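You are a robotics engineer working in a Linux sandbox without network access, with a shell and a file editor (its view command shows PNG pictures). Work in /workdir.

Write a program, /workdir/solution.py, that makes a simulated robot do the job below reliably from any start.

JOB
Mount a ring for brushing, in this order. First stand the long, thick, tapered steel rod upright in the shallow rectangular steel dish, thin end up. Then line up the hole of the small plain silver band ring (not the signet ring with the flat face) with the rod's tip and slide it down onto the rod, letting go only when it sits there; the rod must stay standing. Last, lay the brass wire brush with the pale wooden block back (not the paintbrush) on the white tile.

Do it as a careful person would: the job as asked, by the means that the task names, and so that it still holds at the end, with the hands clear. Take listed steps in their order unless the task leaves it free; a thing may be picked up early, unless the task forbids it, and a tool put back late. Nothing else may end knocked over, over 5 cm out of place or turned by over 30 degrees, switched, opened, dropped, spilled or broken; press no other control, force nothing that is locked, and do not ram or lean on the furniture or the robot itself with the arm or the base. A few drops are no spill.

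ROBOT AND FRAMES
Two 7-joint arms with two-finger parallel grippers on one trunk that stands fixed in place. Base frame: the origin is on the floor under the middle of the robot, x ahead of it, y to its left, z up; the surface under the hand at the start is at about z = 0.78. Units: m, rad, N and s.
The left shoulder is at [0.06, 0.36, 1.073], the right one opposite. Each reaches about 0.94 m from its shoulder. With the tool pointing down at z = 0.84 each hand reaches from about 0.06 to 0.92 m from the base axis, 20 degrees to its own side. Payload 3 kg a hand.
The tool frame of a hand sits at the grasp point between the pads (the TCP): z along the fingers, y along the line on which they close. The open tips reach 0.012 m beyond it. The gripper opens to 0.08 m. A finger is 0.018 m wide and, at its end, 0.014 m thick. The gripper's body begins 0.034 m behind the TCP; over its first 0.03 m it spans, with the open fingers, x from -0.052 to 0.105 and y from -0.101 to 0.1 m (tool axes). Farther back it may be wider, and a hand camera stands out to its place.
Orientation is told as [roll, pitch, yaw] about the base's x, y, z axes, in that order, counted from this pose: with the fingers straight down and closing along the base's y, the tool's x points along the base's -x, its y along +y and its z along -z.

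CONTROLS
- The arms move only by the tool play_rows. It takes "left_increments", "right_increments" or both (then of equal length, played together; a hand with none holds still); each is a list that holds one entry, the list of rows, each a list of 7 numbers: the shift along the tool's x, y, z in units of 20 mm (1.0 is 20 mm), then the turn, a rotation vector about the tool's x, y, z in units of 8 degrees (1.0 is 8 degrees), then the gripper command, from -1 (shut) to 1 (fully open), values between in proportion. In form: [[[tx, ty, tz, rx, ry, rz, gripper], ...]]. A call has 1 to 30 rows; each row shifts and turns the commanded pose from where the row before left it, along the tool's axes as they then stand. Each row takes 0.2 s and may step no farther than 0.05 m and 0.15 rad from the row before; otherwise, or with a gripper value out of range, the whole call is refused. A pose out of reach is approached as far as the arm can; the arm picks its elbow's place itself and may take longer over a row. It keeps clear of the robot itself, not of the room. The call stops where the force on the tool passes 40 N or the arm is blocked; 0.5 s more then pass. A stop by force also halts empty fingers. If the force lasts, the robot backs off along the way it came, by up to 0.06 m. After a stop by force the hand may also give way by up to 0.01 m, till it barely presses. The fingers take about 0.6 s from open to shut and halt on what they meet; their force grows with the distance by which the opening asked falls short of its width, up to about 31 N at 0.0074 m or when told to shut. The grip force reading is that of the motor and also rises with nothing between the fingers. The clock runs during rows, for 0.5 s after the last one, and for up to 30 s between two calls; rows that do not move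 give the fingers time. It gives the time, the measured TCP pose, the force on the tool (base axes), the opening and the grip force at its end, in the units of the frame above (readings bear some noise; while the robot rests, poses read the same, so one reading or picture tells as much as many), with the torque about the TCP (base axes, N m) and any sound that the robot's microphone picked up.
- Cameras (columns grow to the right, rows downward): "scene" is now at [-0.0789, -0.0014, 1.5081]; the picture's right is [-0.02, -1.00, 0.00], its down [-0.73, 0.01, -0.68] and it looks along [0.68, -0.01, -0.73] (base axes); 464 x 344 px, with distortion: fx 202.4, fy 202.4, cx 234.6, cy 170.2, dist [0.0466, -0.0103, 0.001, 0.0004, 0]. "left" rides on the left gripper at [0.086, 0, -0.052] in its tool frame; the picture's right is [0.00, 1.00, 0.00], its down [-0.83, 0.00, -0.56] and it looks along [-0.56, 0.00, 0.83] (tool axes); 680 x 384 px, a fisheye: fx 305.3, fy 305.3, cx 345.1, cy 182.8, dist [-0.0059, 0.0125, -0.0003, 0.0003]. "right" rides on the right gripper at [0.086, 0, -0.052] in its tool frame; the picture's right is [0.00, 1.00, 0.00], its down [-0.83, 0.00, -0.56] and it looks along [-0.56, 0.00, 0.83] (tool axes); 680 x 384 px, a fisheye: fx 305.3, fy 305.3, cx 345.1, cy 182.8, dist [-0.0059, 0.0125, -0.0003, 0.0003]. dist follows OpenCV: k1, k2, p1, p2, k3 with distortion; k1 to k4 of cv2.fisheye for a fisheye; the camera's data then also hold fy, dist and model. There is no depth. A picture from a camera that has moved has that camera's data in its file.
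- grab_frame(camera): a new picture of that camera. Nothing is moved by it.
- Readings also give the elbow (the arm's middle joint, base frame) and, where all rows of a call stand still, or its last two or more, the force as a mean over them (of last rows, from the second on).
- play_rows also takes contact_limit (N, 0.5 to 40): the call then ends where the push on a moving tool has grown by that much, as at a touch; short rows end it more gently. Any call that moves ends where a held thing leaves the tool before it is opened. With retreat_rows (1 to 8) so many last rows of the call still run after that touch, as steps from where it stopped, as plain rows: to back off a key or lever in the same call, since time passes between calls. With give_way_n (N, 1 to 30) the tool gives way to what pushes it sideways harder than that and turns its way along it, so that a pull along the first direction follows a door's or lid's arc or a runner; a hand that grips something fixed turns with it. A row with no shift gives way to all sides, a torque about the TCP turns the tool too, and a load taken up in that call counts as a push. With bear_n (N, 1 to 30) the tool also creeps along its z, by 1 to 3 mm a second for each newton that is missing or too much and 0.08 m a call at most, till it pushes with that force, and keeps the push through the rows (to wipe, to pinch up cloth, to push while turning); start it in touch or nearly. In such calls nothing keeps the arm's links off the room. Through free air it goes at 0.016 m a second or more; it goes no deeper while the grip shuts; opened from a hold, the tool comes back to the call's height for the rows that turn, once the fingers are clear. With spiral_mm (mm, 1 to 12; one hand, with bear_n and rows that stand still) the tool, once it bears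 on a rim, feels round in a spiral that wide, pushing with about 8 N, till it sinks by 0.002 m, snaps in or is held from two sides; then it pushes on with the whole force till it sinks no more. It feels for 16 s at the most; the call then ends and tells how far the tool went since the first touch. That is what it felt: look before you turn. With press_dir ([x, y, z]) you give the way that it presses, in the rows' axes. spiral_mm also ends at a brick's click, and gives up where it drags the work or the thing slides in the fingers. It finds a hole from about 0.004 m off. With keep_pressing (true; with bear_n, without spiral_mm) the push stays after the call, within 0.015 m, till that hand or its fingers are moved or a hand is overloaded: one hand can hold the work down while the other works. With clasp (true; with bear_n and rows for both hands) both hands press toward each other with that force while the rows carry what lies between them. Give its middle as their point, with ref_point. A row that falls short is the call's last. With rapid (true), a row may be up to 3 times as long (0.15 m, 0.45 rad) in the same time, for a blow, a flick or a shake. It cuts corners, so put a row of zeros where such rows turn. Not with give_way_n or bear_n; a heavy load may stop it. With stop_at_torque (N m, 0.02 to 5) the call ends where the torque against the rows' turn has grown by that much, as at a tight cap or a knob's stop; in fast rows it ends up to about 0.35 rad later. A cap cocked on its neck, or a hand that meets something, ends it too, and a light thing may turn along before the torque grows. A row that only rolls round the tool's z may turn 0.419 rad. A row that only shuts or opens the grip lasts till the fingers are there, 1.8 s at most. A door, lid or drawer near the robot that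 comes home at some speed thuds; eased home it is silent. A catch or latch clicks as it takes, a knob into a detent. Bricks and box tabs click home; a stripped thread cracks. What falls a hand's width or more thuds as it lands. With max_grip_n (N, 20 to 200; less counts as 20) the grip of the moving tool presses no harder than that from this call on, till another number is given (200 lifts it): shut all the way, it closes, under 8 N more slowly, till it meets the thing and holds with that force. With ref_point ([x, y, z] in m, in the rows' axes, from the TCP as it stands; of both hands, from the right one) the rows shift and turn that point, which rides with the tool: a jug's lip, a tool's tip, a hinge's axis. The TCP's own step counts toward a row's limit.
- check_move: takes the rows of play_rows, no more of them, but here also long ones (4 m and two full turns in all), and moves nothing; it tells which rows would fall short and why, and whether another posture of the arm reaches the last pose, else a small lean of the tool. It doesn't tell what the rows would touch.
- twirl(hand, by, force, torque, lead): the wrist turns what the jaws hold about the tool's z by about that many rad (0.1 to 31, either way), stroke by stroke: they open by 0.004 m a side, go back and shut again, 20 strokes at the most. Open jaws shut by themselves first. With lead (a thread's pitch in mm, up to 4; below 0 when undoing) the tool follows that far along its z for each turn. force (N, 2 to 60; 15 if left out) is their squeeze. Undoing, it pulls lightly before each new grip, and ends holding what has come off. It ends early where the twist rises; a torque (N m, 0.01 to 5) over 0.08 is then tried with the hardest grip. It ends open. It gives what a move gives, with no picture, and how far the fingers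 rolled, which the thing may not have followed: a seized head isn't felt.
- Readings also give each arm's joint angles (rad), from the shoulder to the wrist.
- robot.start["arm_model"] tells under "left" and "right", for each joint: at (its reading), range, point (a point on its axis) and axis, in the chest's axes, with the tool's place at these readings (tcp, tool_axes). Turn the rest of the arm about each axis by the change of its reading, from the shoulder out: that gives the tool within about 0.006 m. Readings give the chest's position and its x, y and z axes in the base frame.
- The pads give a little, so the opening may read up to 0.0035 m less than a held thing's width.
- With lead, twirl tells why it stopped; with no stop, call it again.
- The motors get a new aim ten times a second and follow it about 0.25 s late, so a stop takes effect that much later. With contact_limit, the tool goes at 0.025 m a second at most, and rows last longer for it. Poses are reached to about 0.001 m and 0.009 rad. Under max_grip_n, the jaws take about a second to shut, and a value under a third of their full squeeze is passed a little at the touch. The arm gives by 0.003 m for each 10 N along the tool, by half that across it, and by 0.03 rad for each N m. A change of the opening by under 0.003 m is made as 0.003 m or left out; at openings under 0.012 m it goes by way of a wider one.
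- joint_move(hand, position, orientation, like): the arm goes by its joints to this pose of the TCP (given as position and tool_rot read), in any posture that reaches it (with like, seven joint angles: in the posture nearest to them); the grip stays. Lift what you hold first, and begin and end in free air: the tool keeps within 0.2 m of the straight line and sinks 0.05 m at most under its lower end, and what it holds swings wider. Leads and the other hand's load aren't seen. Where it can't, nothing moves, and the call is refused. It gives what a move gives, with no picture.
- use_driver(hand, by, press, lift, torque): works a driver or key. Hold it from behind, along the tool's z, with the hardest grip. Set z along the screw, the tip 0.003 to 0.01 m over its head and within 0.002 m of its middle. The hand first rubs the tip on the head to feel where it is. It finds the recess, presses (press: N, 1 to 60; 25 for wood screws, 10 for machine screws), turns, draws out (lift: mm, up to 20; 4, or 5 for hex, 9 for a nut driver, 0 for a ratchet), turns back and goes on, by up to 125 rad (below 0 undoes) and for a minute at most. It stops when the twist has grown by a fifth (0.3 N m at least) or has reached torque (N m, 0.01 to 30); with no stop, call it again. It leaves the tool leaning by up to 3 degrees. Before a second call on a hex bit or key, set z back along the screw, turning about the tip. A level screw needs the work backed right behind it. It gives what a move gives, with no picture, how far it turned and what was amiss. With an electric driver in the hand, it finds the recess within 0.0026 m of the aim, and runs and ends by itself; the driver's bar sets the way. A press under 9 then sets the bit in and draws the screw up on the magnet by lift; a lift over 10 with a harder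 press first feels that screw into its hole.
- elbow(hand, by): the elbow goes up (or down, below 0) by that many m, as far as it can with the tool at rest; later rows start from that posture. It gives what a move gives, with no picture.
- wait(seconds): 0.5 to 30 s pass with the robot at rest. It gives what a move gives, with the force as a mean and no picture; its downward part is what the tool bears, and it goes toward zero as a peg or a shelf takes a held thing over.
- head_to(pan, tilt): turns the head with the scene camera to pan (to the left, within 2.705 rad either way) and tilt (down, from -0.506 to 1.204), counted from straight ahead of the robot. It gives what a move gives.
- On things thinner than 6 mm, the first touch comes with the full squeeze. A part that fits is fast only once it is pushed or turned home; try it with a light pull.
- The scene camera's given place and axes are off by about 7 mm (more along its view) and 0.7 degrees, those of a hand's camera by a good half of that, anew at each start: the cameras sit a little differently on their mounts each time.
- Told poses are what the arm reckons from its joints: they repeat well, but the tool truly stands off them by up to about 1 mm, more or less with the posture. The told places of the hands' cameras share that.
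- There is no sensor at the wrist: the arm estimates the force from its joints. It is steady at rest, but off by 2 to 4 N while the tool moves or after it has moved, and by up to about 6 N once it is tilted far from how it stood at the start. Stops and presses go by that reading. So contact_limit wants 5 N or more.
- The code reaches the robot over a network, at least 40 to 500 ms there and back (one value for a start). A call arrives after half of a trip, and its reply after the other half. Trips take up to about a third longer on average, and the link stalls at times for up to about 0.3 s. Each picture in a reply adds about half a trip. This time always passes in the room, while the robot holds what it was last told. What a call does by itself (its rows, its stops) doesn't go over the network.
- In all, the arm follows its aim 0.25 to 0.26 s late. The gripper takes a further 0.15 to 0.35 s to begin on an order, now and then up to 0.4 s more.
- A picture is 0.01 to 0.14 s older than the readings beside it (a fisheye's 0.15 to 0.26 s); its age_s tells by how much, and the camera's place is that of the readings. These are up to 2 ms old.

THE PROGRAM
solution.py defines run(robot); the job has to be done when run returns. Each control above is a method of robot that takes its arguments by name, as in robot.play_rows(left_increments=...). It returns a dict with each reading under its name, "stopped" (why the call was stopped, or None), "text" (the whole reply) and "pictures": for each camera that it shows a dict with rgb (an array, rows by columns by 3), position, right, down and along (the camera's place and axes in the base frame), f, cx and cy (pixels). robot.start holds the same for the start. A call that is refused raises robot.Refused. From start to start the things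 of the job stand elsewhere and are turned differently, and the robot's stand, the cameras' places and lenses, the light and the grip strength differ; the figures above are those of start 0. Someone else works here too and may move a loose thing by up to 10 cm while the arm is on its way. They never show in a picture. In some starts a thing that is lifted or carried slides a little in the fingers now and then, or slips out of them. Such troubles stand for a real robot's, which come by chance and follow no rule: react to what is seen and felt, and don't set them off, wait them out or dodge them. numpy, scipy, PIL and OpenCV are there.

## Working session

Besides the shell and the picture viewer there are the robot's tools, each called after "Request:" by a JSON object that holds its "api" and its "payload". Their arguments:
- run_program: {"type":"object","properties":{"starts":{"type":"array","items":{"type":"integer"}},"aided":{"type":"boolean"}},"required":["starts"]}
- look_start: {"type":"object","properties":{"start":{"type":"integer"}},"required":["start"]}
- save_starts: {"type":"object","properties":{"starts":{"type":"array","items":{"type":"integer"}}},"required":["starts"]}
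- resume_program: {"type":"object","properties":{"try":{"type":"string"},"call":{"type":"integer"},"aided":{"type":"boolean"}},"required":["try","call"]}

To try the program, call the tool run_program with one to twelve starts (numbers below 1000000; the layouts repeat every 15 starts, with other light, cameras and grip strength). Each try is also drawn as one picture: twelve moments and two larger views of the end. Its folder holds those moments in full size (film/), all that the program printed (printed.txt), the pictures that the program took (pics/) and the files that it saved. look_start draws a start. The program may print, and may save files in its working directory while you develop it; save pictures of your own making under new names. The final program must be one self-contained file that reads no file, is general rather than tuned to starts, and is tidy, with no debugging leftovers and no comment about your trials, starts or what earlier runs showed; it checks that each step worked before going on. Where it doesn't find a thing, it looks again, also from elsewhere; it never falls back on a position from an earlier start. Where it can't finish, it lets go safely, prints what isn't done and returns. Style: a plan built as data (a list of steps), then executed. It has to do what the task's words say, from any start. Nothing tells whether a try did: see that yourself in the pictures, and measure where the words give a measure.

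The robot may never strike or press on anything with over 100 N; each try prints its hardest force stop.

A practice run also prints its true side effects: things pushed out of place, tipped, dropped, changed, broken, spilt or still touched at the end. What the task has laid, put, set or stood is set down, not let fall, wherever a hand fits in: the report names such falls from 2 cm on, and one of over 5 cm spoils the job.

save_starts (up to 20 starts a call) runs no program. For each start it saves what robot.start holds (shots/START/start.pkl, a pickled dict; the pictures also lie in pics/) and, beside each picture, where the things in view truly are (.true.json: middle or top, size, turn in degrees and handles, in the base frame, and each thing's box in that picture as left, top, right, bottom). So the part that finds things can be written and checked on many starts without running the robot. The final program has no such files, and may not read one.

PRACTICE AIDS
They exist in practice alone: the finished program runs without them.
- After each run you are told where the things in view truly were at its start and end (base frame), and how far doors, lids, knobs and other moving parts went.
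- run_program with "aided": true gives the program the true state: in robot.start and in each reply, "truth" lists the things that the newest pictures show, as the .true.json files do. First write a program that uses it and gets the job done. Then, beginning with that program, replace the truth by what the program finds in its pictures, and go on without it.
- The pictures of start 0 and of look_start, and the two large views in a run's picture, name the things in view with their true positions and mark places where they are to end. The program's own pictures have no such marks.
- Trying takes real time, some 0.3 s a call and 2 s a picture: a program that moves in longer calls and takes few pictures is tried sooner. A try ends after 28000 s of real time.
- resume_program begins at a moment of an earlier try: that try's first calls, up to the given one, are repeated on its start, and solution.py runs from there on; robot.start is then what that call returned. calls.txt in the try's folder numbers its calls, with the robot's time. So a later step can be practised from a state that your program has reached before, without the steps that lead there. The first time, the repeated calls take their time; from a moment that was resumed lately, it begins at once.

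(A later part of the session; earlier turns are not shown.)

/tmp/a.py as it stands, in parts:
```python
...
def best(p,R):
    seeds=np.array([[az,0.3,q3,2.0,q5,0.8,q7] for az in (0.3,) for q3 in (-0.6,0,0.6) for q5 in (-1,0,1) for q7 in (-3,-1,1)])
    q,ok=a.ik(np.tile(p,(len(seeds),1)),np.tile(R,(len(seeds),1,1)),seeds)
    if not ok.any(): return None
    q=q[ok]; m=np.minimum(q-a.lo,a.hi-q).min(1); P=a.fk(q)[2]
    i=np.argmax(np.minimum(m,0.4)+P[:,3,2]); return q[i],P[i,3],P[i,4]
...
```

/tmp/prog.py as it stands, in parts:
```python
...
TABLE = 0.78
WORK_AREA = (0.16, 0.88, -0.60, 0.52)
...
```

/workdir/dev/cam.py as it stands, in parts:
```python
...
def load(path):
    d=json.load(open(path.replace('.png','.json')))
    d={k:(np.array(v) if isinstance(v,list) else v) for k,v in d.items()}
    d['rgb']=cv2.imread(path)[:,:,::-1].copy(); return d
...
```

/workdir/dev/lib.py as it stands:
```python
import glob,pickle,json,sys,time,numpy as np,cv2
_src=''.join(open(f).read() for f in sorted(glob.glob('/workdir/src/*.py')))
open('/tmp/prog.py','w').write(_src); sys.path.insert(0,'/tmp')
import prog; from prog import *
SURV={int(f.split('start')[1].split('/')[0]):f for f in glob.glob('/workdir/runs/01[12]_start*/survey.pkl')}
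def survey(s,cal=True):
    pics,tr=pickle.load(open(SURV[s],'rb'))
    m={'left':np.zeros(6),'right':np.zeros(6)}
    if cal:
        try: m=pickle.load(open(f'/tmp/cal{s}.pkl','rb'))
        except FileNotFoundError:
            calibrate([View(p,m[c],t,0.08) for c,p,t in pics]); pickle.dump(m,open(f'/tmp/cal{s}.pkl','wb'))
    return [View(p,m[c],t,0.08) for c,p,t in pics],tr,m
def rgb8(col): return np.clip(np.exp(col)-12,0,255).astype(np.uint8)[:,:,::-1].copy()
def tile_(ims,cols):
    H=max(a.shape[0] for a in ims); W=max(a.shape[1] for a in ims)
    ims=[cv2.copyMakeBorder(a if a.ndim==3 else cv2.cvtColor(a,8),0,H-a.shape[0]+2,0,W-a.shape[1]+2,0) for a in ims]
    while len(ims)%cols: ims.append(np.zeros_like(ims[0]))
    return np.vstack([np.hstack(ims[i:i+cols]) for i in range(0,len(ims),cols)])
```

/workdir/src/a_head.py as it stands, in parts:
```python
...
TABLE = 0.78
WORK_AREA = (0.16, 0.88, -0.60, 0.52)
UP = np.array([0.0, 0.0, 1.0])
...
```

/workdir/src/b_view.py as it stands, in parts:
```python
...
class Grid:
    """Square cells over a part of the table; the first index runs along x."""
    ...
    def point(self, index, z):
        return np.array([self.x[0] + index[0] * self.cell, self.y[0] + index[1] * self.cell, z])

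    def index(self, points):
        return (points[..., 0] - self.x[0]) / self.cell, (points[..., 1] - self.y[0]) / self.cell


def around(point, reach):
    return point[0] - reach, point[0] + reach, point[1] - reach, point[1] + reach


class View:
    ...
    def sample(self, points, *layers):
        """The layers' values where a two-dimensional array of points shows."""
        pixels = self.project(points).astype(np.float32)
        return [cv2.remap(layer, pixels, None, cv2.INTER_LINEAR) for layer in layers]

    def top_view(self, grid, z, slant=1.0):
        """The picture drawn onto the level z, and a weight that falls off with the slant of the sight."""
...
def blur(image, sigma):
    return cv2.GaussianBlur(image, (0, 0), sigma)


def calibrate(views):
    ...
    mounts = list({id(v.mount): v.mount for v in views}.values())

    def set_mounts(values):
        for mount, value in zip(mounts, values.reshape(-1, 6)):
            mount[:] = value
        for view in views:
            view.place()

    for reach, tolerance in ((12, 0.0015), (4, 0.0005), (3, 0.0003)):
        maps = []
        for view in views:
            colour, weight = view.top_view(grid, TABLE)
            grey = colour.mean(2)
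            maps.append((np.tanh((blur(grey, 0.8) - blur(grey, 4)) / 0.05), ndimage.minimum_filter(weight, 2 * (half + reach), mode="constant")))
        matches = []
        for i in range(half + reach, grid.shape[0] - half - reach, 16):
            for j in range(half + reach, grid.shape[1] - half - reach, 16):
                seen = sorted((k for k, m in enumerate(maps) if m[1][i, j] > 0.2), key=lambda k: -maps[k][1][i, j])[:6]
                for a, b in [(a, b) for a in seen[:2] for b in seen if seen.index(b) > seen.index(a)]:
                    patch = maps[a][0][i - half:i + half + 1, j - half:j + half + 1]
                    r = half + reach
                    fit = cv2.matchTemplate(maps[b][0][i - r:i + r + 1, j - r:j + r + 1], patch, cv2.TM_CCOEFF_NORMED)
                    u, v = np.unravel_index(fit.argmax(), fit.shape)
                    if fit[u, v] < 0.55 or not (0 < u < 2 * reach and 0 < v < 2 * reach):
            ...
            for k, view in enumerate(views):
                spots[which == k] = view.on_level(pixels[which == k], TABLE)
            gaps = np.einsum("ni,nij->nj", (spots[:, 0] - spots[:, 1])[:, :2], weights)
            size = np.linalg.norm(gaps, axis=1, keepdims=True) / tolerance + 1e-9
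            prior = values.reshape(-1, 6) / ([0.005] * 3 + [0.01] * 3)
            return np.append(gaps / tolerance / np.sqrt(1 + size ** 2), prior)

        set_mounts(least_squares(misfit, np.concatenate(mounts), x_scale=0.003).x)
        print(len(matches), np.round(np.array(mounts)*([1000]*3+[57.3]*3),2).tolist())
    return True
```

View /tmp/m.png

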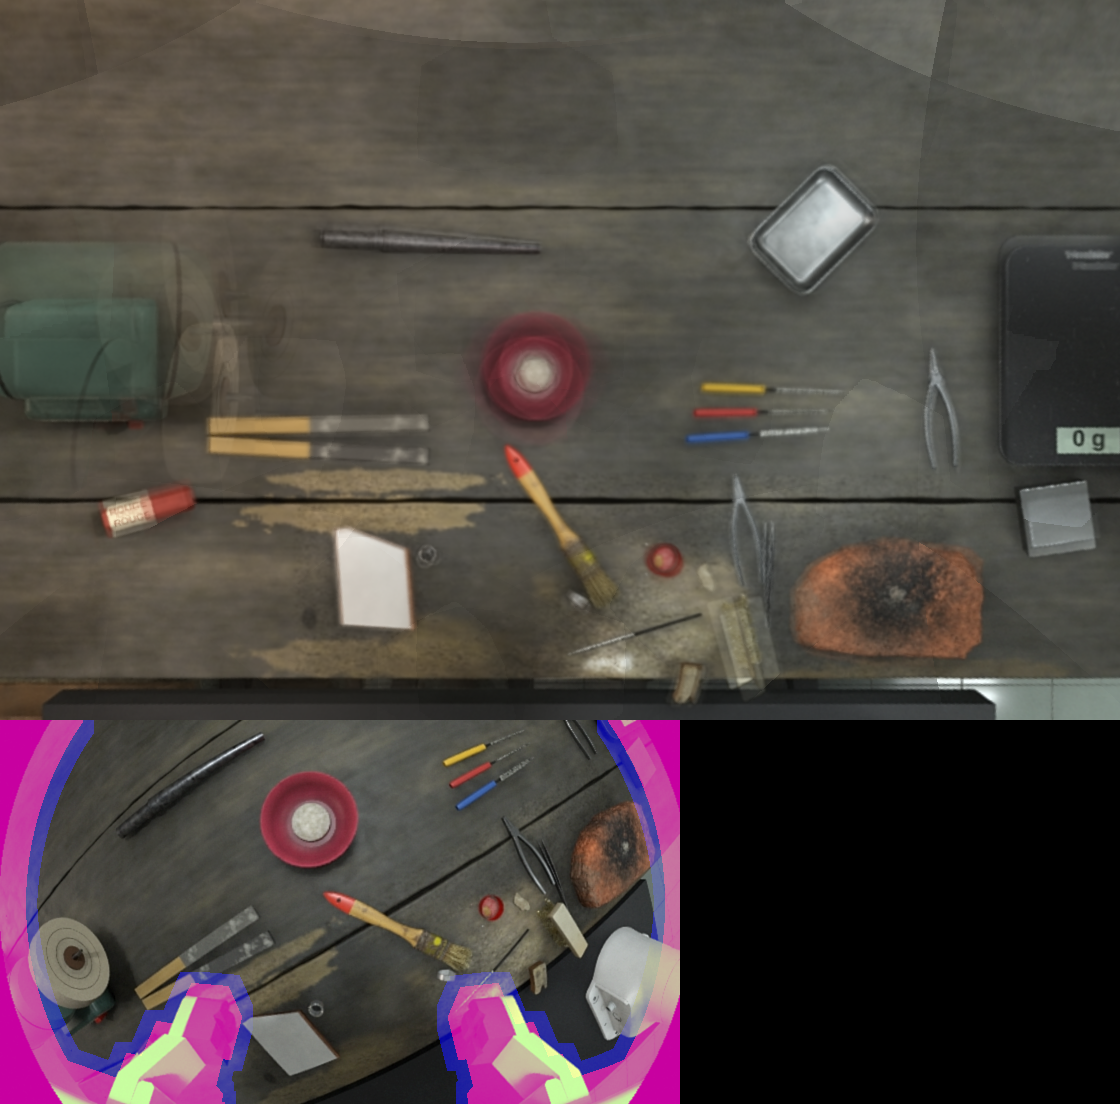

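```bash
cd /workdir; python3 - <<'E'
s=open('src/b_view.py').read()
s=s.replace("""    for reach, tolerance in ((12, 0.0015), (4, 0.0005), (3, 0.0003)):""","""    for reach, stride, tolerance in ((12, 36, 0.0015), (3, 18, 0.0003)):""").replace("- half - reach, 16)","- half - reach, stride)")
s=s.replace("""        print(len(matches), np.round(np.array(mounts)*([1000]*3+[57.3]*3),2).tolist())\n""","")
open('src/b_view.py','w').write(s)
E
cat > src/c_height.py <<'E'


def sweep_heights(views, grid):
    """Height of whatever stands on each cell: the level at which the views' patterns agree best."""
    margin = 0.15
    wide = Grid((grid.x[0] - margin, grid.x[-1] + margin, grid.y[0] - margin, grid.y[-1] + margin), grid.cell)
    layers = []
    for view in views:
        colour, weight = view.top_view(wide, TABLE, 0.9)
        detail = blur(colour, 0.6) - blur(colour, 2.0)
        grey = detail.mean(2)
        pattern = np.dstack([grey, 1.5 * (detail[..., 0] - detail[..., 1]), detail[..., 1] - detail[..., 2]])
        pattern /= np.sqrt(blur((pattern ** 2).sum(2), 1.5) + 0.015 ** 2)[..., None]
        layers.append(np.dstack([pattern * weight[..., None], weight]))
    levels = np.concatenate([np.arange(0, 0.044, 0.002), np.arange(0.044, 0.18, 0.004)])
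    scores = []
    for level in levels:
        total = np.zeros(grid.shape + (4,), np.float32)
        squares = np.zeros_like(total)
        for view, layer in zip(views, layers):
            gain = (view.position[2] - TABLE) / (view.position[2] - TABLE - level)
            i, j = wide.index(view.position + gain * (grid.point((0, 0), 0) - view.position))
            moved = cv2.warpAffine(layer, np.array([[gain, 0, j], [0, gain, i]]), grid.shape[::-1], flags=cv2.INTER_LINEAR | cv2.WARP_INVERSE_MAP)
            total += moved
            squares += moved * moved
        pairs = total * total - squares
        scores.append(blur(pairs[..., :3].sum(2) / (pairs[..., 3] + 0.3), 2.0))
    scores = np.array(scores)
    return levels, scores
E
cat > /tmp/t.py <<'E'
import sys; sys.path.insert(0,'/workdir/dev')
from lib import *
for s in sorted(SURV):
    t=time.time(); V,tr,m=survey(s); print(s,round(time.time()-t,1),[np.round(v*([1000]*3+[57.3]*3),1).tolist() for v in m.values()])
ims=[]
for s in (16,21):
    V,tr,m=survey(s); t=time.time(); g=Grid(WORK_AREA,0.002)
    L,S=sweep_heights(V,g); print(time.time()-t); np.save(f'/tmp/S{s}.npy',S)
    H=L[S.argmax(0)]
    ims+=[cv2.applyColorMap((np.sqrt(H/0.18)*255).astype(np.uint8),cv2.COLORMAP_TURBO)[::-1,::-1],np.clip(S.max(0)*400,0,255).astype(np.uint8)[::-1,::-1]]
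cv2.imwrite('/tmp/m.png',cv2.resize(tile_(ims,2),None,fx=1.5,fy=1.5,interpolation=0))
E
python3 /tmp/t.py
```

```text
15 8.6 [[0.2, -0.7, 3.9, 0.8, -0.0, 0.1], [3.5, -1.4, -3.1, 0.2, 0.0, 0.4]]
16 7.4 [[3.3, 0.9, -1.7, -0.2, 0.1, -0.3], [-0.8, -1.0, 6.6, -0.4, 0.2, -0.1]]
17 7.0 [[0.9, -0.1, -4.6, -0.4, -0.0, -0.1], [-3.0, 3.6, -1.1, -0.3, -0.5, 0.0]]
18 7.3 [[1.5, -2.7, 7.4, -0.0, 0.0, 0.2], [-2.1, 0.7, -3.6, 0.4, -0.6, 0.3]]
19 8.2 [[1.8, -3.8, 4.8, -0.1, 0.1, -0.4], [-1.5, 2.1, 4.2, 0.1, -0.0, -0.0]]
20 6.3 [[0.8, 0.6, -4.5, -0.3, 0.2, 0.1], [1.7, -3.5, -1.9, -0.0, 0.1, 0.2]]
21 7.2 [[-4.8, -1.7, 7.6, 0.3, 0.2, 0.2], [2.9, -2.4, -5.0, -0.4, -0.3, -0.0]]
22 6.6 [[3.8, -0.0, 1.5, 0.2, 0.0, -0.3], [-0.1, 2.6, 2.7, 0.4, -0.1, 0.3]]
23 7.8 [[0.8, -3.8, -1.3, 0.0, -0.0, 0.3], [-0.1, 1.0, -2.8, 0.1, -0.1, 0.3]]
24 7.5 [[6.1, -2.8, 2.2, -0.3, -0.2, 0.1], [-0.4, -2.9, -4.5, 0.2, 0.3, -0.0]]
25 10.6 [[-0.8, 1.0, -0.7, 0.3, -0.0, -0.1], [2.8, 2.3, 1.6, 0.3, -0.6, 0.5]]
26 6.4 [[0.6, 2.3, -5.5, -0.3, -0.1, -0.1], [7.4, 2.1, 7.4, -0.3, -0.5, -0.1]]
29 7.2 [[-1.7, 2.5, -1.5, 0.2, -0.1, 0.2], [2.1, -1.9, -4.2, 0.2, -0.3, 0.2]]
3.8068833351135254
3.7702784538269043
```

View /tmp/m.png

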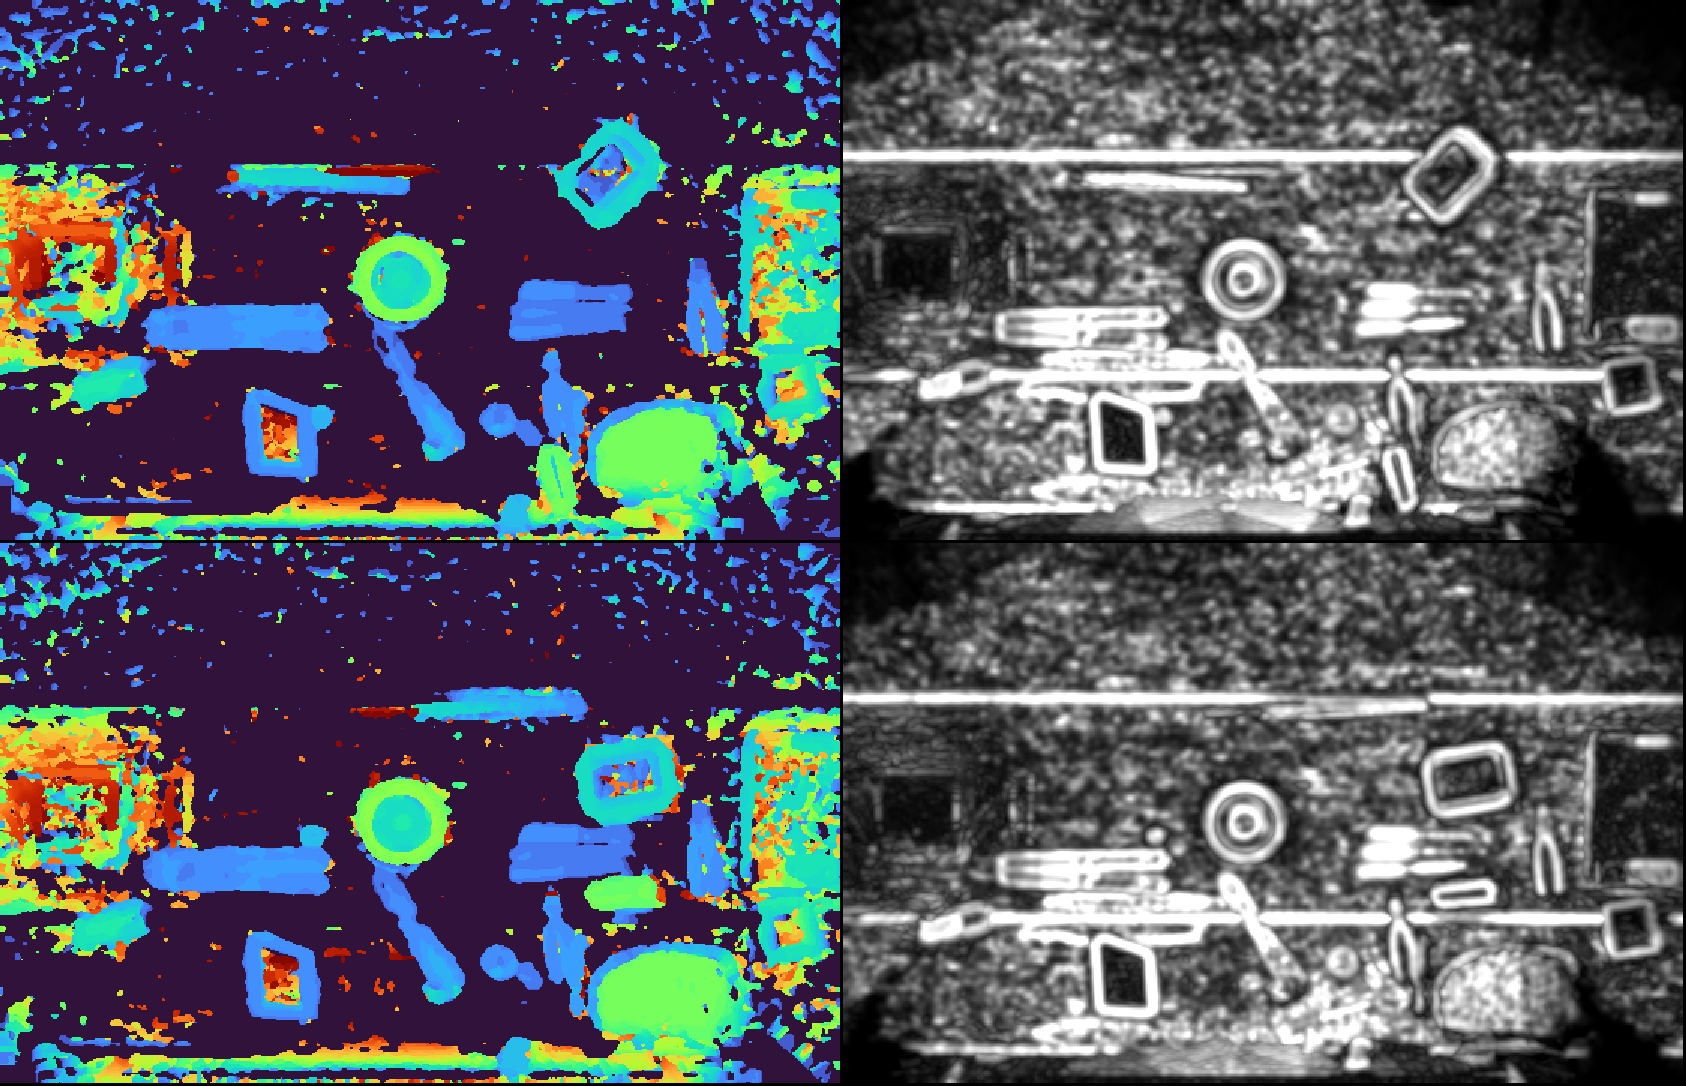

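```bash
cd /workdir; cat > src/c_height.py <<'E'


# ---------------------------------------------------------------- heights

def sweep(views, grid, levels, describe):
    """For each level, the sum and the sum of squares of the layers that describe() draws from the views."""
    margin = 0.2
    wide = Grid((grid.x[0] - margin, grid.x[-1] + margin, grid.y[0] - margin, grid.y[-1] + margin), grid.cell)
    layers = [describe(*view.top_view(wide, TABLE)) for view in views]
    for level in levels:
        total = np.zeros(grid.shape + (4,), np.float32)
        squares = np.zeros_like(total)
        for view, layer in zip(views, layers):
            gain = (view.position[2] - TABLE) / (view.position[2] - TABLE - level)
            i, j = wide.index(view.position + gain * (grid.point((0, 0), 0) - view.position))
            moved = cv2.warpAffine(layer, np.array([[gain, 0, j], [0, gain, i]]), grid.shape[::-1], flags=cv2.INTER_LINEAR | cv2.WARP_INVERSE_MAP)
            total += moved
            squares += moved * moved
        yield total, squares


def tints(colour):
    """Brightness, red against green and green against blue."""
    return np.stack([colour.mean(-1), colour[..., 0] - colour[..., 1], colour[..., 1] - colour[..., 2]], -1)


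def table_tints(colour, weight):
    """Tints counted from those of the bare table, which fills most of any view."""
    values = tints(colour)
    return values - np.median(values[weight > 0.5 * weight.max()], axis=0) if weight.any() else values


def smoothest_choice(cost, step=0.06, jump=0.9):
    """The best level for each cell, where neighbours prefer to agree (semi-global matching)."""
    total = np.zeros_like(cost)
    for axis in (1, 2):
        for way in (1, -1):
            running = 0
            for line, out in zip(np.moveaxis(cost, axis, 0)[::way], np.moveaxis(total, axis, 0)[::way]):
                running = line + running
                out += running
                running = running - running.min(0)
                running = np.minimum(np.minimum(running, jump), ndimage.minimum_filter1d(running, 3, axis=0) + step)
    return total.argmin(0)


def low_heights(views, grid):
    """Heights of low things: the level at which the views' fine patterns agree."""
    def pattern(colour, weight):
        detail = tints(blur(colour, 0.6) - blur(colour, 2.0)) * np.float32([1, 1.5, 1])
        detail /= np.sqrt(blur((detail ** 2).sum(2), 1.2) + 0.015 ** 2)[..., None]
        return np.dstack([detail * weight[..., None], weight])

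    levels = np.concatenate([np.arange(-0.06, -0.002, 0.005), np.arange(0, 0.05, 0.002)])
    cost = []
    for level, (total, squares) in zip(levels, sweep(views, grid, levels, pattern)):
        pairs = total * total - squares
        cost.append(0.04 * (level != 0) - blur(pairs[..., :3].sum(2) / (pairs[..., 3] + 0.3), 1.2))
    return np.maximum(levels[smoothest_choice(np.array(cost))], 0)


def tall_heights(views, grid):
    """Heights of tall things: the highest level at which nearly all views show something other than table."""
    def strange(colour, weight):
        light, red, yellow = np.moveaxis(blur(table_tints(colour, weight), 1.0), 2, 0)
        seen = np.minimum(weight * 5, 1)
        return np.dstack([seen * (light > 0.3), seen * (red < -0.12), seen * (np.abs(red) + np.abs(yellow) > 0.2), seen])

    levels = np.arange(0.06, 0.2, 0.005)
    heights = np.zeros(grid.shape)
    for level, (total, _) in zip(levels, sweep(views, grid, levels, strange)):
        solid = (total[..., :3].max(2) > 0.8 * total[..., 3]) & (total[..., 3] > 1.9)
        heights[ndimage.binary_opening(solid, np.ones((3, 3)))] = level + 0.005
    return heights
E
cat > /tmp/t.py <<'E'
import sys; sys.path.insert(0,'/workdir/dev')
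from lib import *
ims=[]
for s in (16,21,19,20,24,26):
    V,tr,m=survey(s); t=time.time(); g=Grid(WORK_AREA,0.002)
    H=np.maximum(low_heights(V,g),tall_heights(V,g)); print(time.time()-t)
    ims+=[cv2.applyColorMap((np.sqrt(H/0.2)*255).astype(np.uint8),cv2.COLORMAP_TURBO)[::-1,::-1]]
cv2.imwrite('/tmp/m.png',cv2.resize(tile_(ims,2),None,fx=1.3,fy=1.3,interpolation=0))
E
python3 /tmp/t.py
```

```text
7.044918775558472
7.164919137954712
7.176134824752808
7.747349500656128
7.559020042419434
6.975849628448486
```

View /tmp/m.png

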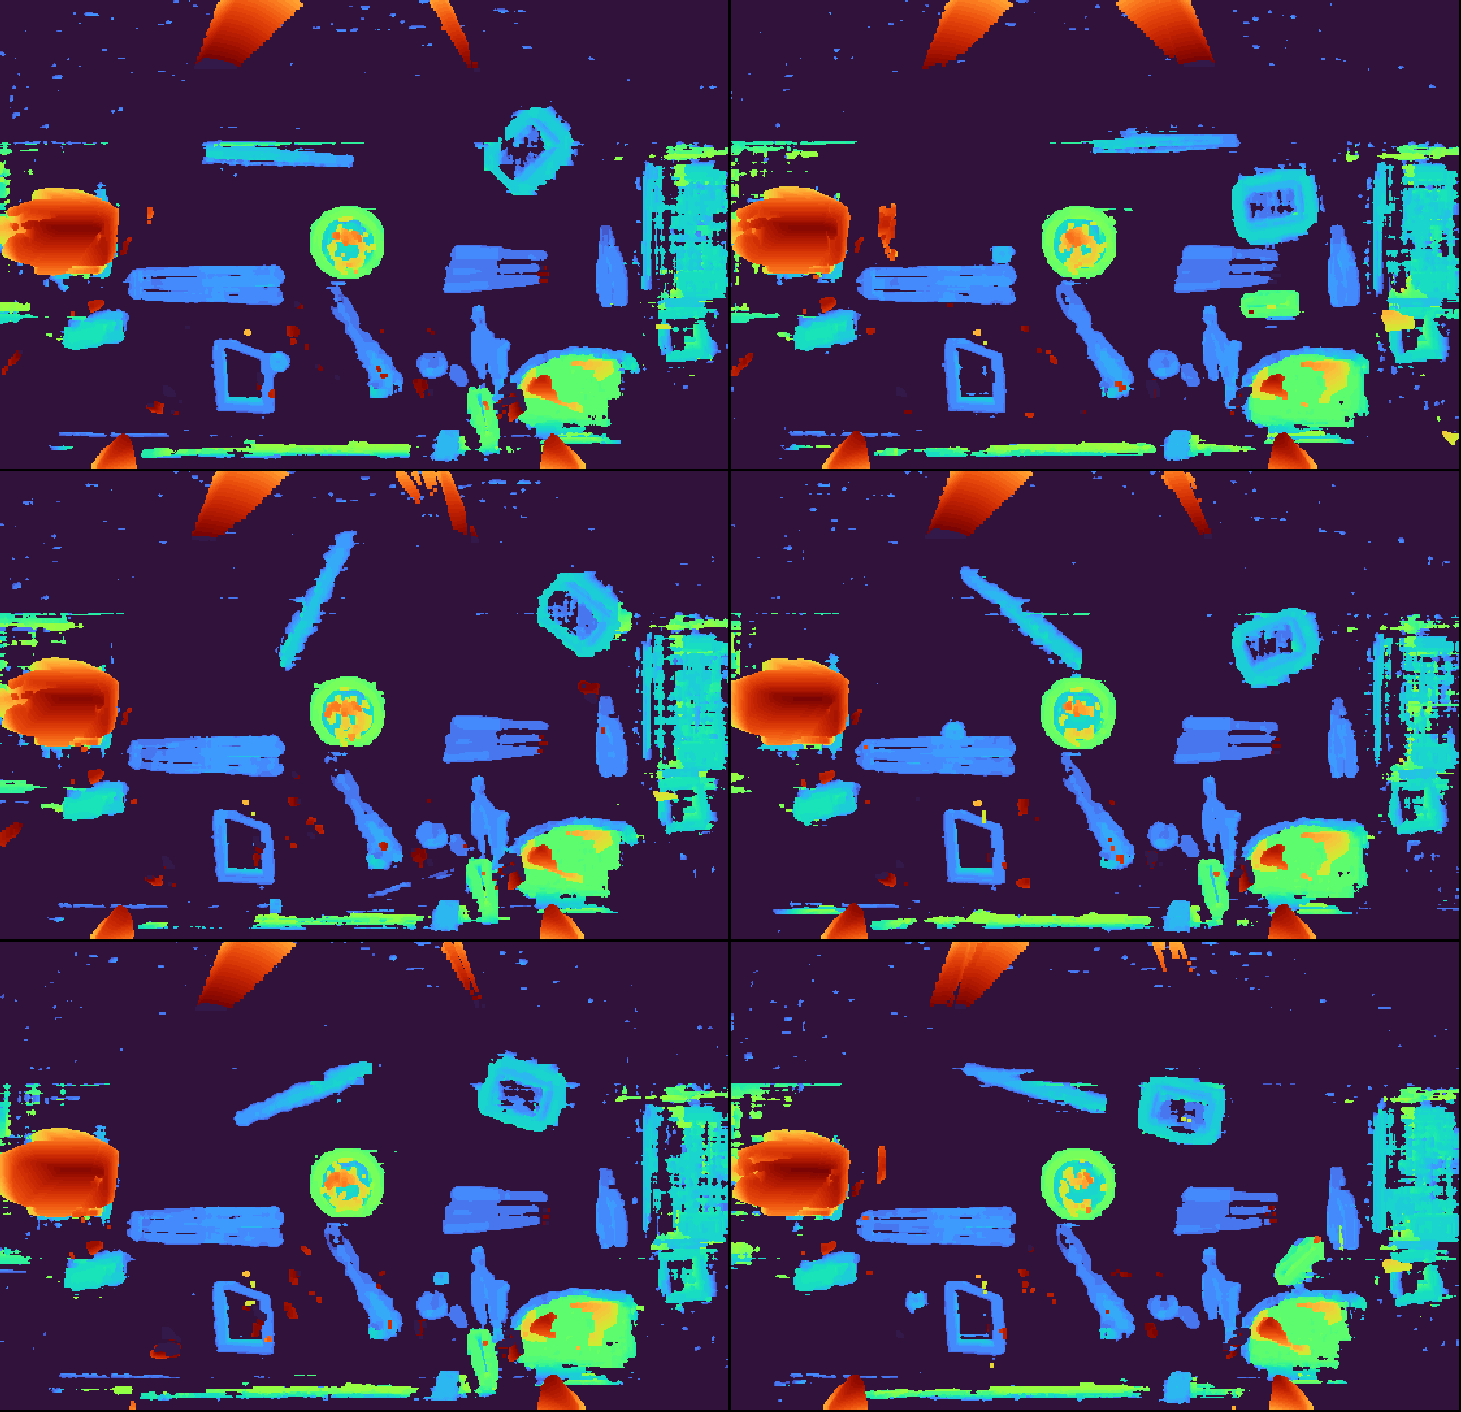

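```bash
cd /workdir; cat > /tmp/t.py <<'E'
import sys; sys.path.insert(0,'/workdir/dev')
from lib import *
g=Grid(WORK_AREA,0.004)
for s in (16,19,24):
    V,tr,m=survey(s); print(s)
    for k,v in enumerate(V):
        c,w=v.top_view(g,TABLE); med=np.median(tints(c)[w>0.5*w.max()],axis=0)
        P=np.array([[[0.52,0.283,0.89],[0.55,0.283,0.89],[0.49,0.283,0.89]]]); col,cl=v.sample(P,blur(v.colour,1.5),v.well_clear)
        if cl.max()>0.9: print('  ',k,cl[0].round(0),np.round(tints(col[0])-med,2).tolist())
E
python3 /tmp/t.py
```

```text
16
   0 [1. 1. 0.] [[-0.15000000596046448, 0.2199999988079071, 0.15000000596046448], [0.5899999737739563, 0.019999999552965164, 0.03999999910593033], [0.6299999952316284, 0.019999999552965164, 0.03999999910593033]]
   5 [1. 1. 1.] [[-0.27000001072883606, 0.20000000298023224, 0.15000000596046448], [0.41999998688697815, 0.029999999329447746, 0.05999999865889549], [0.41999998688697815, 0.029999999329447746, 0.05999999865889549]]
   6 [0. 1. 0.] [[-0.2199999988079071, 0.20999999344348907, 0.15000000596046448], [0.4699999988079071, 0.029999999329447746, 0.07000000029802322], [0.4699999988079071, 0.029999999329447746, 0.05999999865889549]]
   9 [1. 1. 1.] [[0.09000000357627869, 0.029999999329447746, 0.07000000029802322], [0.25, 0.03999999910593033, 0.07000000029802322], [0.28999999165534973, 0.029999999329447746, 0.07000000029802322]]
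   10 [1. 1. 1.] [[0.09000000357627869, 0.09000000357627869, 0.12999999523162842], [0.3700000047683716, 0.07999999821186066, 0.11999999731779099], [0.28999999165534973, 0.07999999821186066, 0.11999999731779099]]
   12 [1. 1. 1.] [[0.38999998569488525, 0.019999999552965164, 0.05000000074505806], [0.4300000071525574, 0.019999999552965164, 0.05999999865889549], [0.5, 0.019999999552965164, 0.03999999910593033]]
   13 [1. 1. 1.] [[0.6399999856948853, 0.029999999329447746, 0.029999999329447746], [0.7099999785423279, 0.029999999329447746, 0.029999999329447746], [0.36000001430511475, 0.05000000074505806, 0.03999999910593033]]
   15 [1. 1. 0.] [[0.019999999552965164, 0.10999999940395355, 0.09000000357627869], [0.4699999988079071, 0.029999999329447746, 0.05999999865889549], [0.4699999988079071, 0.009999999776482582, 0.019999999552965164]]
   16 [1. 1. 1.] [[0.25999999046325684, 0.09000000357627869, 0.09000000357627869], [0.28999999165534973, 0.09000000357627869, 0.09000000357627869], [0.17000000178813934, 0.07999999821186066, 0.09000000357627869]]
   17 [1. 1. 1.] [[0.27000001072883606, 0.05999999865889549, 0.07000000029802322], [0.2800000011920929, 0.07000000029802322, 0.09000000357627869], [0.23999999463558197, 0.03999999910593033, 0.05999999865889549]]
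19
   0 [1. 1. 0.] [[-0.11999999731779099, 0.20999999344348907, 0.14000000059604645], [0.6000000238418579, 0.019999999552965164, 0.03999999910593033], [0.6200000047683716, 0.019999999552965164, 0.03999999910593033]]
   5 [1. 1. 1.] [[-0.23999999463558197, 0.18000000715255737, 0.14000000059604645], [0.4000000059604645, 0.03999999910593033, 0.05999999865889549], [0.38999998569488525, 0.029999999329447746, 0.07000000029802322]]
   6 [0. 1. 0.] [[-0.20000000298023224, 0.20999999344348907, 0.14000000059604645], [0.49000000953674316, 0.029999999329447746, 0.05999999865889549], [0.5199999809265137, 0.029999999329447746, 0.05000000074505806]]
   9 [1. 1. 1.] [[-0.019999999552965164, 0.03999999910593033, 0.07000000029802322], [0.17000000178813934, 0.03999999910593033, 0.05999999865889549], [0.1899999976158142, 0.03999999910593033, 0.07000000029802322]]
   10 [1. 1. 1.] [[0.07000000029802322, 0.07000000029802322, 0.15000000596046448], [0.3199999928474426, 0.05000000074505806, 0.14000000059604645], [0.2199999988079071, 0.05999999865889549, 0.14000000059604645]]
   11 [0. 0. 1.] [[-4.53000020980835, -0.03999999910593033, -0.09000000357627869], [-4.53000020980835, -0.03999999910593033, -0.09000000357627869], [0.25, 0.05999999865889549, 0.03999999910593033]]
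   12 [1. 1. 1.] [[0.30000001192092896, 0.029999999329447746, 0.03999999910593033], [0.3799999952316284, 0.019999999552965164, 0.03999999910593033], [0.49000000953674316, 0.029999999329447746, 0.03999999910593033]]
   13 [1. 1. 1.] [[0.6399999856948853, 0.03999999910593033, 0.019999999552965164], [0.6800000071525574, 0.03999999910593033, 0.019999999552965164], [0.3700000047683716, 0.05000000074505806, 0.03999999910593033]]
   15 [1. 1. 0.] [[0.05000000074505806, 0.10999999940395355, 0.07999999821186066], [0.46000000834465027, 0.029999999329447746, 0.05000000074505806], [0.2800000011920929, 0.029999999329447746, 0.05000000074505806]]
   16 [1. 1. 1.] [[0.17000000178813934, 0.09000000357627869, 0.07999999821186066], [0.15000000596046448, 0.09000000357627869, 0.09000000357627869], [0.07999999821186066, 0.09000000357627869, 0.09000000357627869]]
   17 [1. 1. 1.] [[0.2199999988079071, 0.07000000029802322, 0.07000000029802322], [0.1899999976158142, 0.07999999821186066, 0.09000000357627869], [0.20999999344348907, 0.05999999865889549, 0.05999999865889549]]
24
   0 [1. 1. 1.] [[-0.10000000149011612, 0.23000000417232513, 0.1599999964237213], [0.6399999856948853, 0.029999999329447746, 0.05000000074505806], [0.6800000071525574, 0.019999999552965164, 0.05000000074505806]]
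   5 [1. 1. 1.] [[-0.23999999463558197, 0.20000000298023224, 0.14000000059604645], [0.4399999976158142, 0.029999999329447746, 0.07000000029802322], [0.4399999976158142, 0.029999999329447746, 0.07000000029802322]]
   6 [1. 1. 0.] [[-0.15000000596046448, 0.20999999344348907, 0.15000000596046448], [0.49000000953674316, 0.03999999910593033, 0.07999999821186066], [0.5, 0.03999999910593033, 0.07000000029802322]]
   9 [1. 1. 1.] [[-0.05000000074505806, 0.03999999910593033, 0.07999999821186066], [0.1599999964237213, 0.03999999910593033, 0.07000000029802322], [0.2199999988079071, 0.029999999329447746, 0.07999999821186066]]
   10 [1. 1. 1.] [[-0.4099999964237213, -0.009999999776482582, 0.05000000074505806], [0.029999999329447746, -0.019999999552965164, 0.019999999552965164], [-0.009999999776482582, -0.009999999776482582, 0.019999999552965164]]
   11 [0. 0. 1.] [[-4.360000133514404, -0.019999999552965164, -0.05999999865889549], [-4.360000133514404, -0.019999999552965164, -0.05999999865889549], [0.28999999165534973, 0.05999999865889549, 0.05999999865889549]]
   12 [1. 1. 1.] [[0.3400000035762787, 0.029999999329447746, 0.05000000074505806], [0.4000000059604645, 0.029999999329447746, 0.05000000074505806], [0.4699999988079071, 0.029999999329447746, 0.05000000074505806]]
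   13 [1. 1. 1.] [[0.6399999856948853, 0.05000000074505806, 0.03999999910593033], [0.7099999785423279, 0.03999999910593033, 0.03999999910593033], [0.36000001430511475, 0.05999999865889549, 0.05000000074505806]]
   15 [1. 1. 0.] [[0.05000000074505806, 0.12999999523162842, 0.10000000149011612], [0.47999998927116394, 0.03999999910593033, 0.07000000029802322], [0.3400000035762787, 0.03999999910593033, 0.07000000029802322]]
   16 [1. 1. 1.] [[0.07000000029802322, 0.03999999910593033, 0.05000000074505806], [0.10999999940395355, 0.05000000074505806, 0.05999999865889549], [-0.009999999776482582, 0.05999999865889549, 0.05000000074505806]]
   17 [1. 1. 1.] [[0.20999999344348907, 0.05000000074505806, 0.05999999865889549], [0.1599999964237213, 0.05000000074505806, 0.05999999865889549], [0.17000000178813934, 0.05000000074505806, 0.05999999865889549]]
```

```bash
cd /workdir; cat > src/c_height.py <<'E'


# ---------------------------------------------------------------- heights

def tints(colour):
    """Brightness, red against green and green against blue."""
    return np.stack([colour.mean(-1), colour[..., 0] - colour[..., 1], colour[..., 1] - colour[..., 2]], -1)


def raised(layer, view, grid, height):
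    """A layer drawn on the table, redrawn on a surface that much above the table."""
    gain = (view.position[2] - TABLE) / (view.position[2] - TABLE - height)
    i, j = grid.index(view.position)
    if np.ndim(height) == 0:
        move = np.array([[gain, 0, j * (1 - gain)], [0, gain, i * (1 - gain)]])
        return cv2.warpAffine(layer, move, grid.shape[::-1], flags=cv2.INTER_LINEAR | cv2.WARP_INVERSE_MAP)
    rows, columns = np.indices(grid.shape)
    return cv2.remap(layer, np.float32(j + gain * (columns - j)), np.float32(i + gain * (rows - i)), cv2.INTER_LINEAR)


def smoothest_choice(cost, step=0.06, jump=0.9):
    """The best level for each cell, where neighbours prefer to agree (semi-global matching)."""
    total = np.zeros_like(cost)
    for axis in (1, 2):
        for way in (1, -1):
            running = 0
            for line, out in zip(np.moveaxis(cost, axis, 0)[::way], np.moveaxis(total, axis, 0)[::way]):
                running = line + running
                out += running
                running = running - running.min(0)
                running = np.minimum(np.minimum(running, jump), ndimage.minimum_filter1d(running, 3, axis=0) + step)
    return total.argmin(0)


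def measure_heights(views, grid):
    """How high things stand on each cell. Low things lie at the level where the views' fine patterns agree;
    tall things stand where no view sees through to that surface."""
    patterns = []
    for view in views:
        colour, weight = view.top_view(grid, TABLE)
        detail = tints(blur(colour, 0.6) - blur(colour, 2.0)) * np.float32([1, 1.5, 1])
        detail /= np.sqrt(blur((detail ** 2).sum(2), 1.2) + 0.015 ** 2)[..., None]
        patterns.append(np.dstack([detail * weight[..., None], weight]))
    levels = np.concatenate([np.arange(-0.06, -0.002, 0.005), np.arange(0, 0.05, 0.002)])
    cost = []
    for level in levels:
        moved = [raised(pattern, view, grid, level) for view, pattern in zip(views, patterns)]
        pairs = sum(moved) ** 2 - sum(m * m for m in moved)
        cost.append(0.04 * (level != 0) - blur(pairs[..., :3].sum(2) / (pairs[..., 3] + 0.3), 1.2))
    surface = levels[smoothest_choice(np.array(cost))]

    moved = [raised(pattern, view, grid, surface) for view, pattern in zip(views, patterns)]
    total, sights = sum(moved), []
    for own in moved:
        a, b = own[..., :3], (total - own)[..., :3]
        likeness = blur((a * b).sum(2), 3) / np.sqrt(blur((a * a).sum(2), 3) * blur((b * b).sum(2), 3) + 1e-9)
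        seen = (own[..., 3] > 0.1) & (total[..., 3] - own[..., 3] > 0.5)
        sights.append(np.float32(np.dstack([seen & (likeness > 0.3), seen])))
    heights = np.maximum(surface, 0)
    levels = np.arange(0.05, 0.17, 0.005)
    solid = []
    for level in levels:
        through, seen = np.moveaxis(sum(raised(sight, view, grid, level) for view, sight in zip(views, sights)), 2, 0)
        solid.append(ndimage.binary_opening((through < 0.15 * seen) & (seen > 1.9), np.ones((3, 3))))
    return heights, (np.array(solid)*levels[:,None,None]).max(0), sights
E
cat > /tmp/t.py <<'E'
import sys; sys.path.insert(0,'/workdir/dev')
from lib import *
ims=[]
for s in (16,21,19,24):
    V,tr,m=survey(s); t=time.time(); g=Grid((0.12,0.92,-0.64,0.62),0.002)
    H,T,si=measure_heights(V,g); print(time.time()-t)
    ims+=[cv2.applyColorMap((np.sqrt(np.maximum(H,T)/0.2)*255).astype(np.uint8),cv2.COLORMAP_TURBO)[::-1,::-1]]
ims+=[(si[k].sum(2)*120).astype(np.uint8)[::-1,::-1] for k in (9,13)]
cv2.imwrite('/tmp/m.png',tile_(ims,2))
E
python3 /tmp/t.py
```

```text
6.606370210647583
5.391542434692383
5.581319332122803
5.30394172668457
```

View /tmp/m.png

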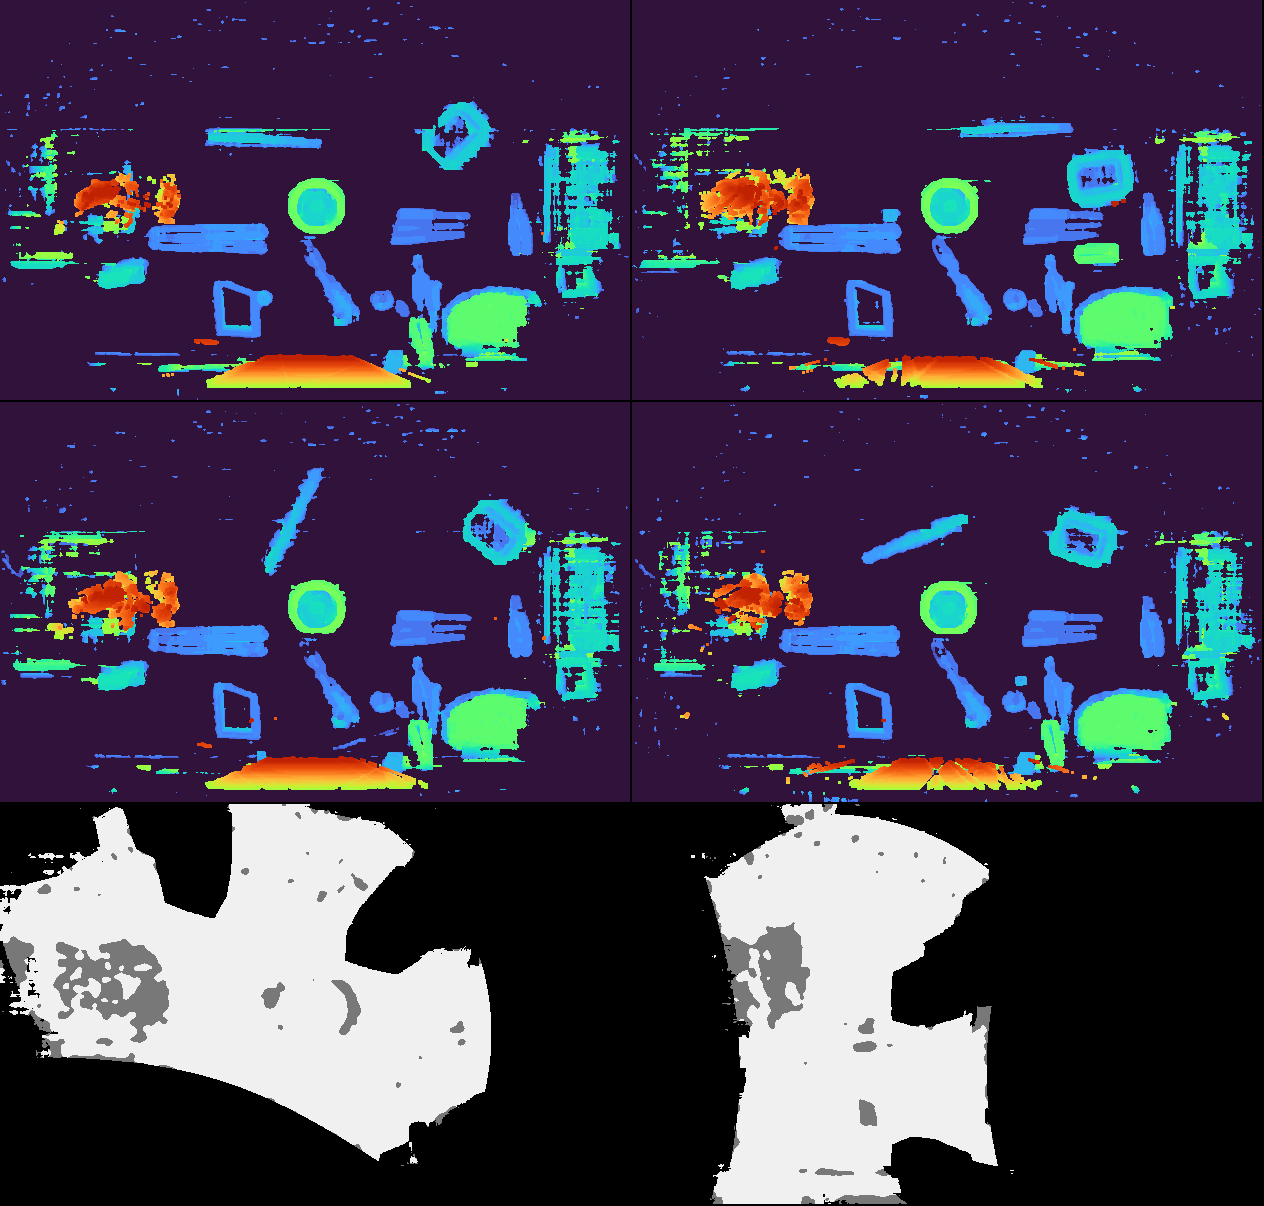

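```bash
cd /workdir; python3 - <<'E'
s=open('src/c_height.py').read()
a=s.index("    moved = [raised(pattern, view, grid, surface)")
s=s[:a]+'''    moved = [raised(pattern, view, grid, surface) for view, pattern in zip(views, patterns)]
    total, sights = sum(moved), []
    for own in moved:
        a, b = own[..., :3], (total - own)[..., :3]
        likeness = blur((a * b).sum(2), 3) / np.sqrt(blur((a * a).sum(2), 3) * blur((b * b).sum(2), 3) + 1e-9)
        seen = (own[..., 3] > 0.1) & (total[..., 3] - own[..., 3] > 0.5)
        sights.append(np.float32(np.dstack([seen & (likeness > 0.33), seen])))
    levels = np.arange(0.055, 0.17, 0.005)
    solid = []
    for level in levels:
        through, seen = np.moveaxis(sum(raised(sight, view, grid, level) for view, sight in zip(views, sights)), 2, 0)
        solid.append(ndimage.binary_opening((through < 0.22 * seen) & (seen > 1.9), np.ones((3, 3))))
    heights = np.float32(ndimage.minimum_filter(np.maximum(surface, 0), 5))
    lumps, _ = ndimage.label(solid)
    for label in np.flatnonzero(np.bincount(lumps.ravel())[1:] * grid.cell ** 2 * 0.005 > 2e-5) + 1:
        level, rows, columns = np.nonzero(lumps == label)
        cv2.fillConvexPoly(heights, cv2.convexHull(np.int32(np.column_stack([columns, rows]))), levels[level.max()])
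    return heights
'''
open('src/c_height.py','w').write(s)
s=open('src/a_head.py').read()
s=s.replace("WORK_AREA = (0.16, 0.88, -0.60, 0.52)","WORK_AREA = (0.18, 0.90, -0.62, 0.60)")
open('src/a_head.py','w').write(s)
E
cat >> dev/lib.py <<'E'
def heights(s):
    try: return np.load(f'/tmp/H{s}.npy')
    except FileNotFoundError:
        H=measure_heights(survey(s)[0],Grid(WORK_AREA,0.002)); np.save(f'/tmp/H{s}.npy',H); return H
def hcol(H): return cv2.applyColorMap((np.sqrt(np.clip(H,0,0.2)/0.2)*255).astype(np.uint8),cv2.COLORMAP_TURBO)[::-1,::-1]
E
cat > /tmp/t.py <<'E'
import sys; sys.path.insert(0,'/workdir/dev')
from lib import *
cv2.imwrite('/tmp/m.png',cv2.resize(tile_([hcol(heights(s)) for s in sorted(SURV)[:12]],3),None,fx=.8,fy=.8,interpolation=cv2.INTER_AREA))
ims=[]
for n,z,r,c in (('plain band ring',.792,.03,.0003),('brass wire brush',.816,.06,.0006),('steel dish',.798,.08,.0008),('ring mandrel',.789,.12,.0012)):
  for s in (15,17,19,20,21,24,26):
    V,tr,m=survey(s); g=Grid(around(tr[n]['centre'],r),c); S=0;W=0
    for v in V:
        col,w=v.top_view(g,z,0.7); S=S+col*w[...,None]; W=W+w
    ims.append(rgb8(S/(W[...,None]+1e-9)+0.3)[::-1,::-1])
cv2.imwrite('/tmp/n.png',tile_(ims,7))
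E
python3 /tmp/t.py
```

```text
(no output)
```

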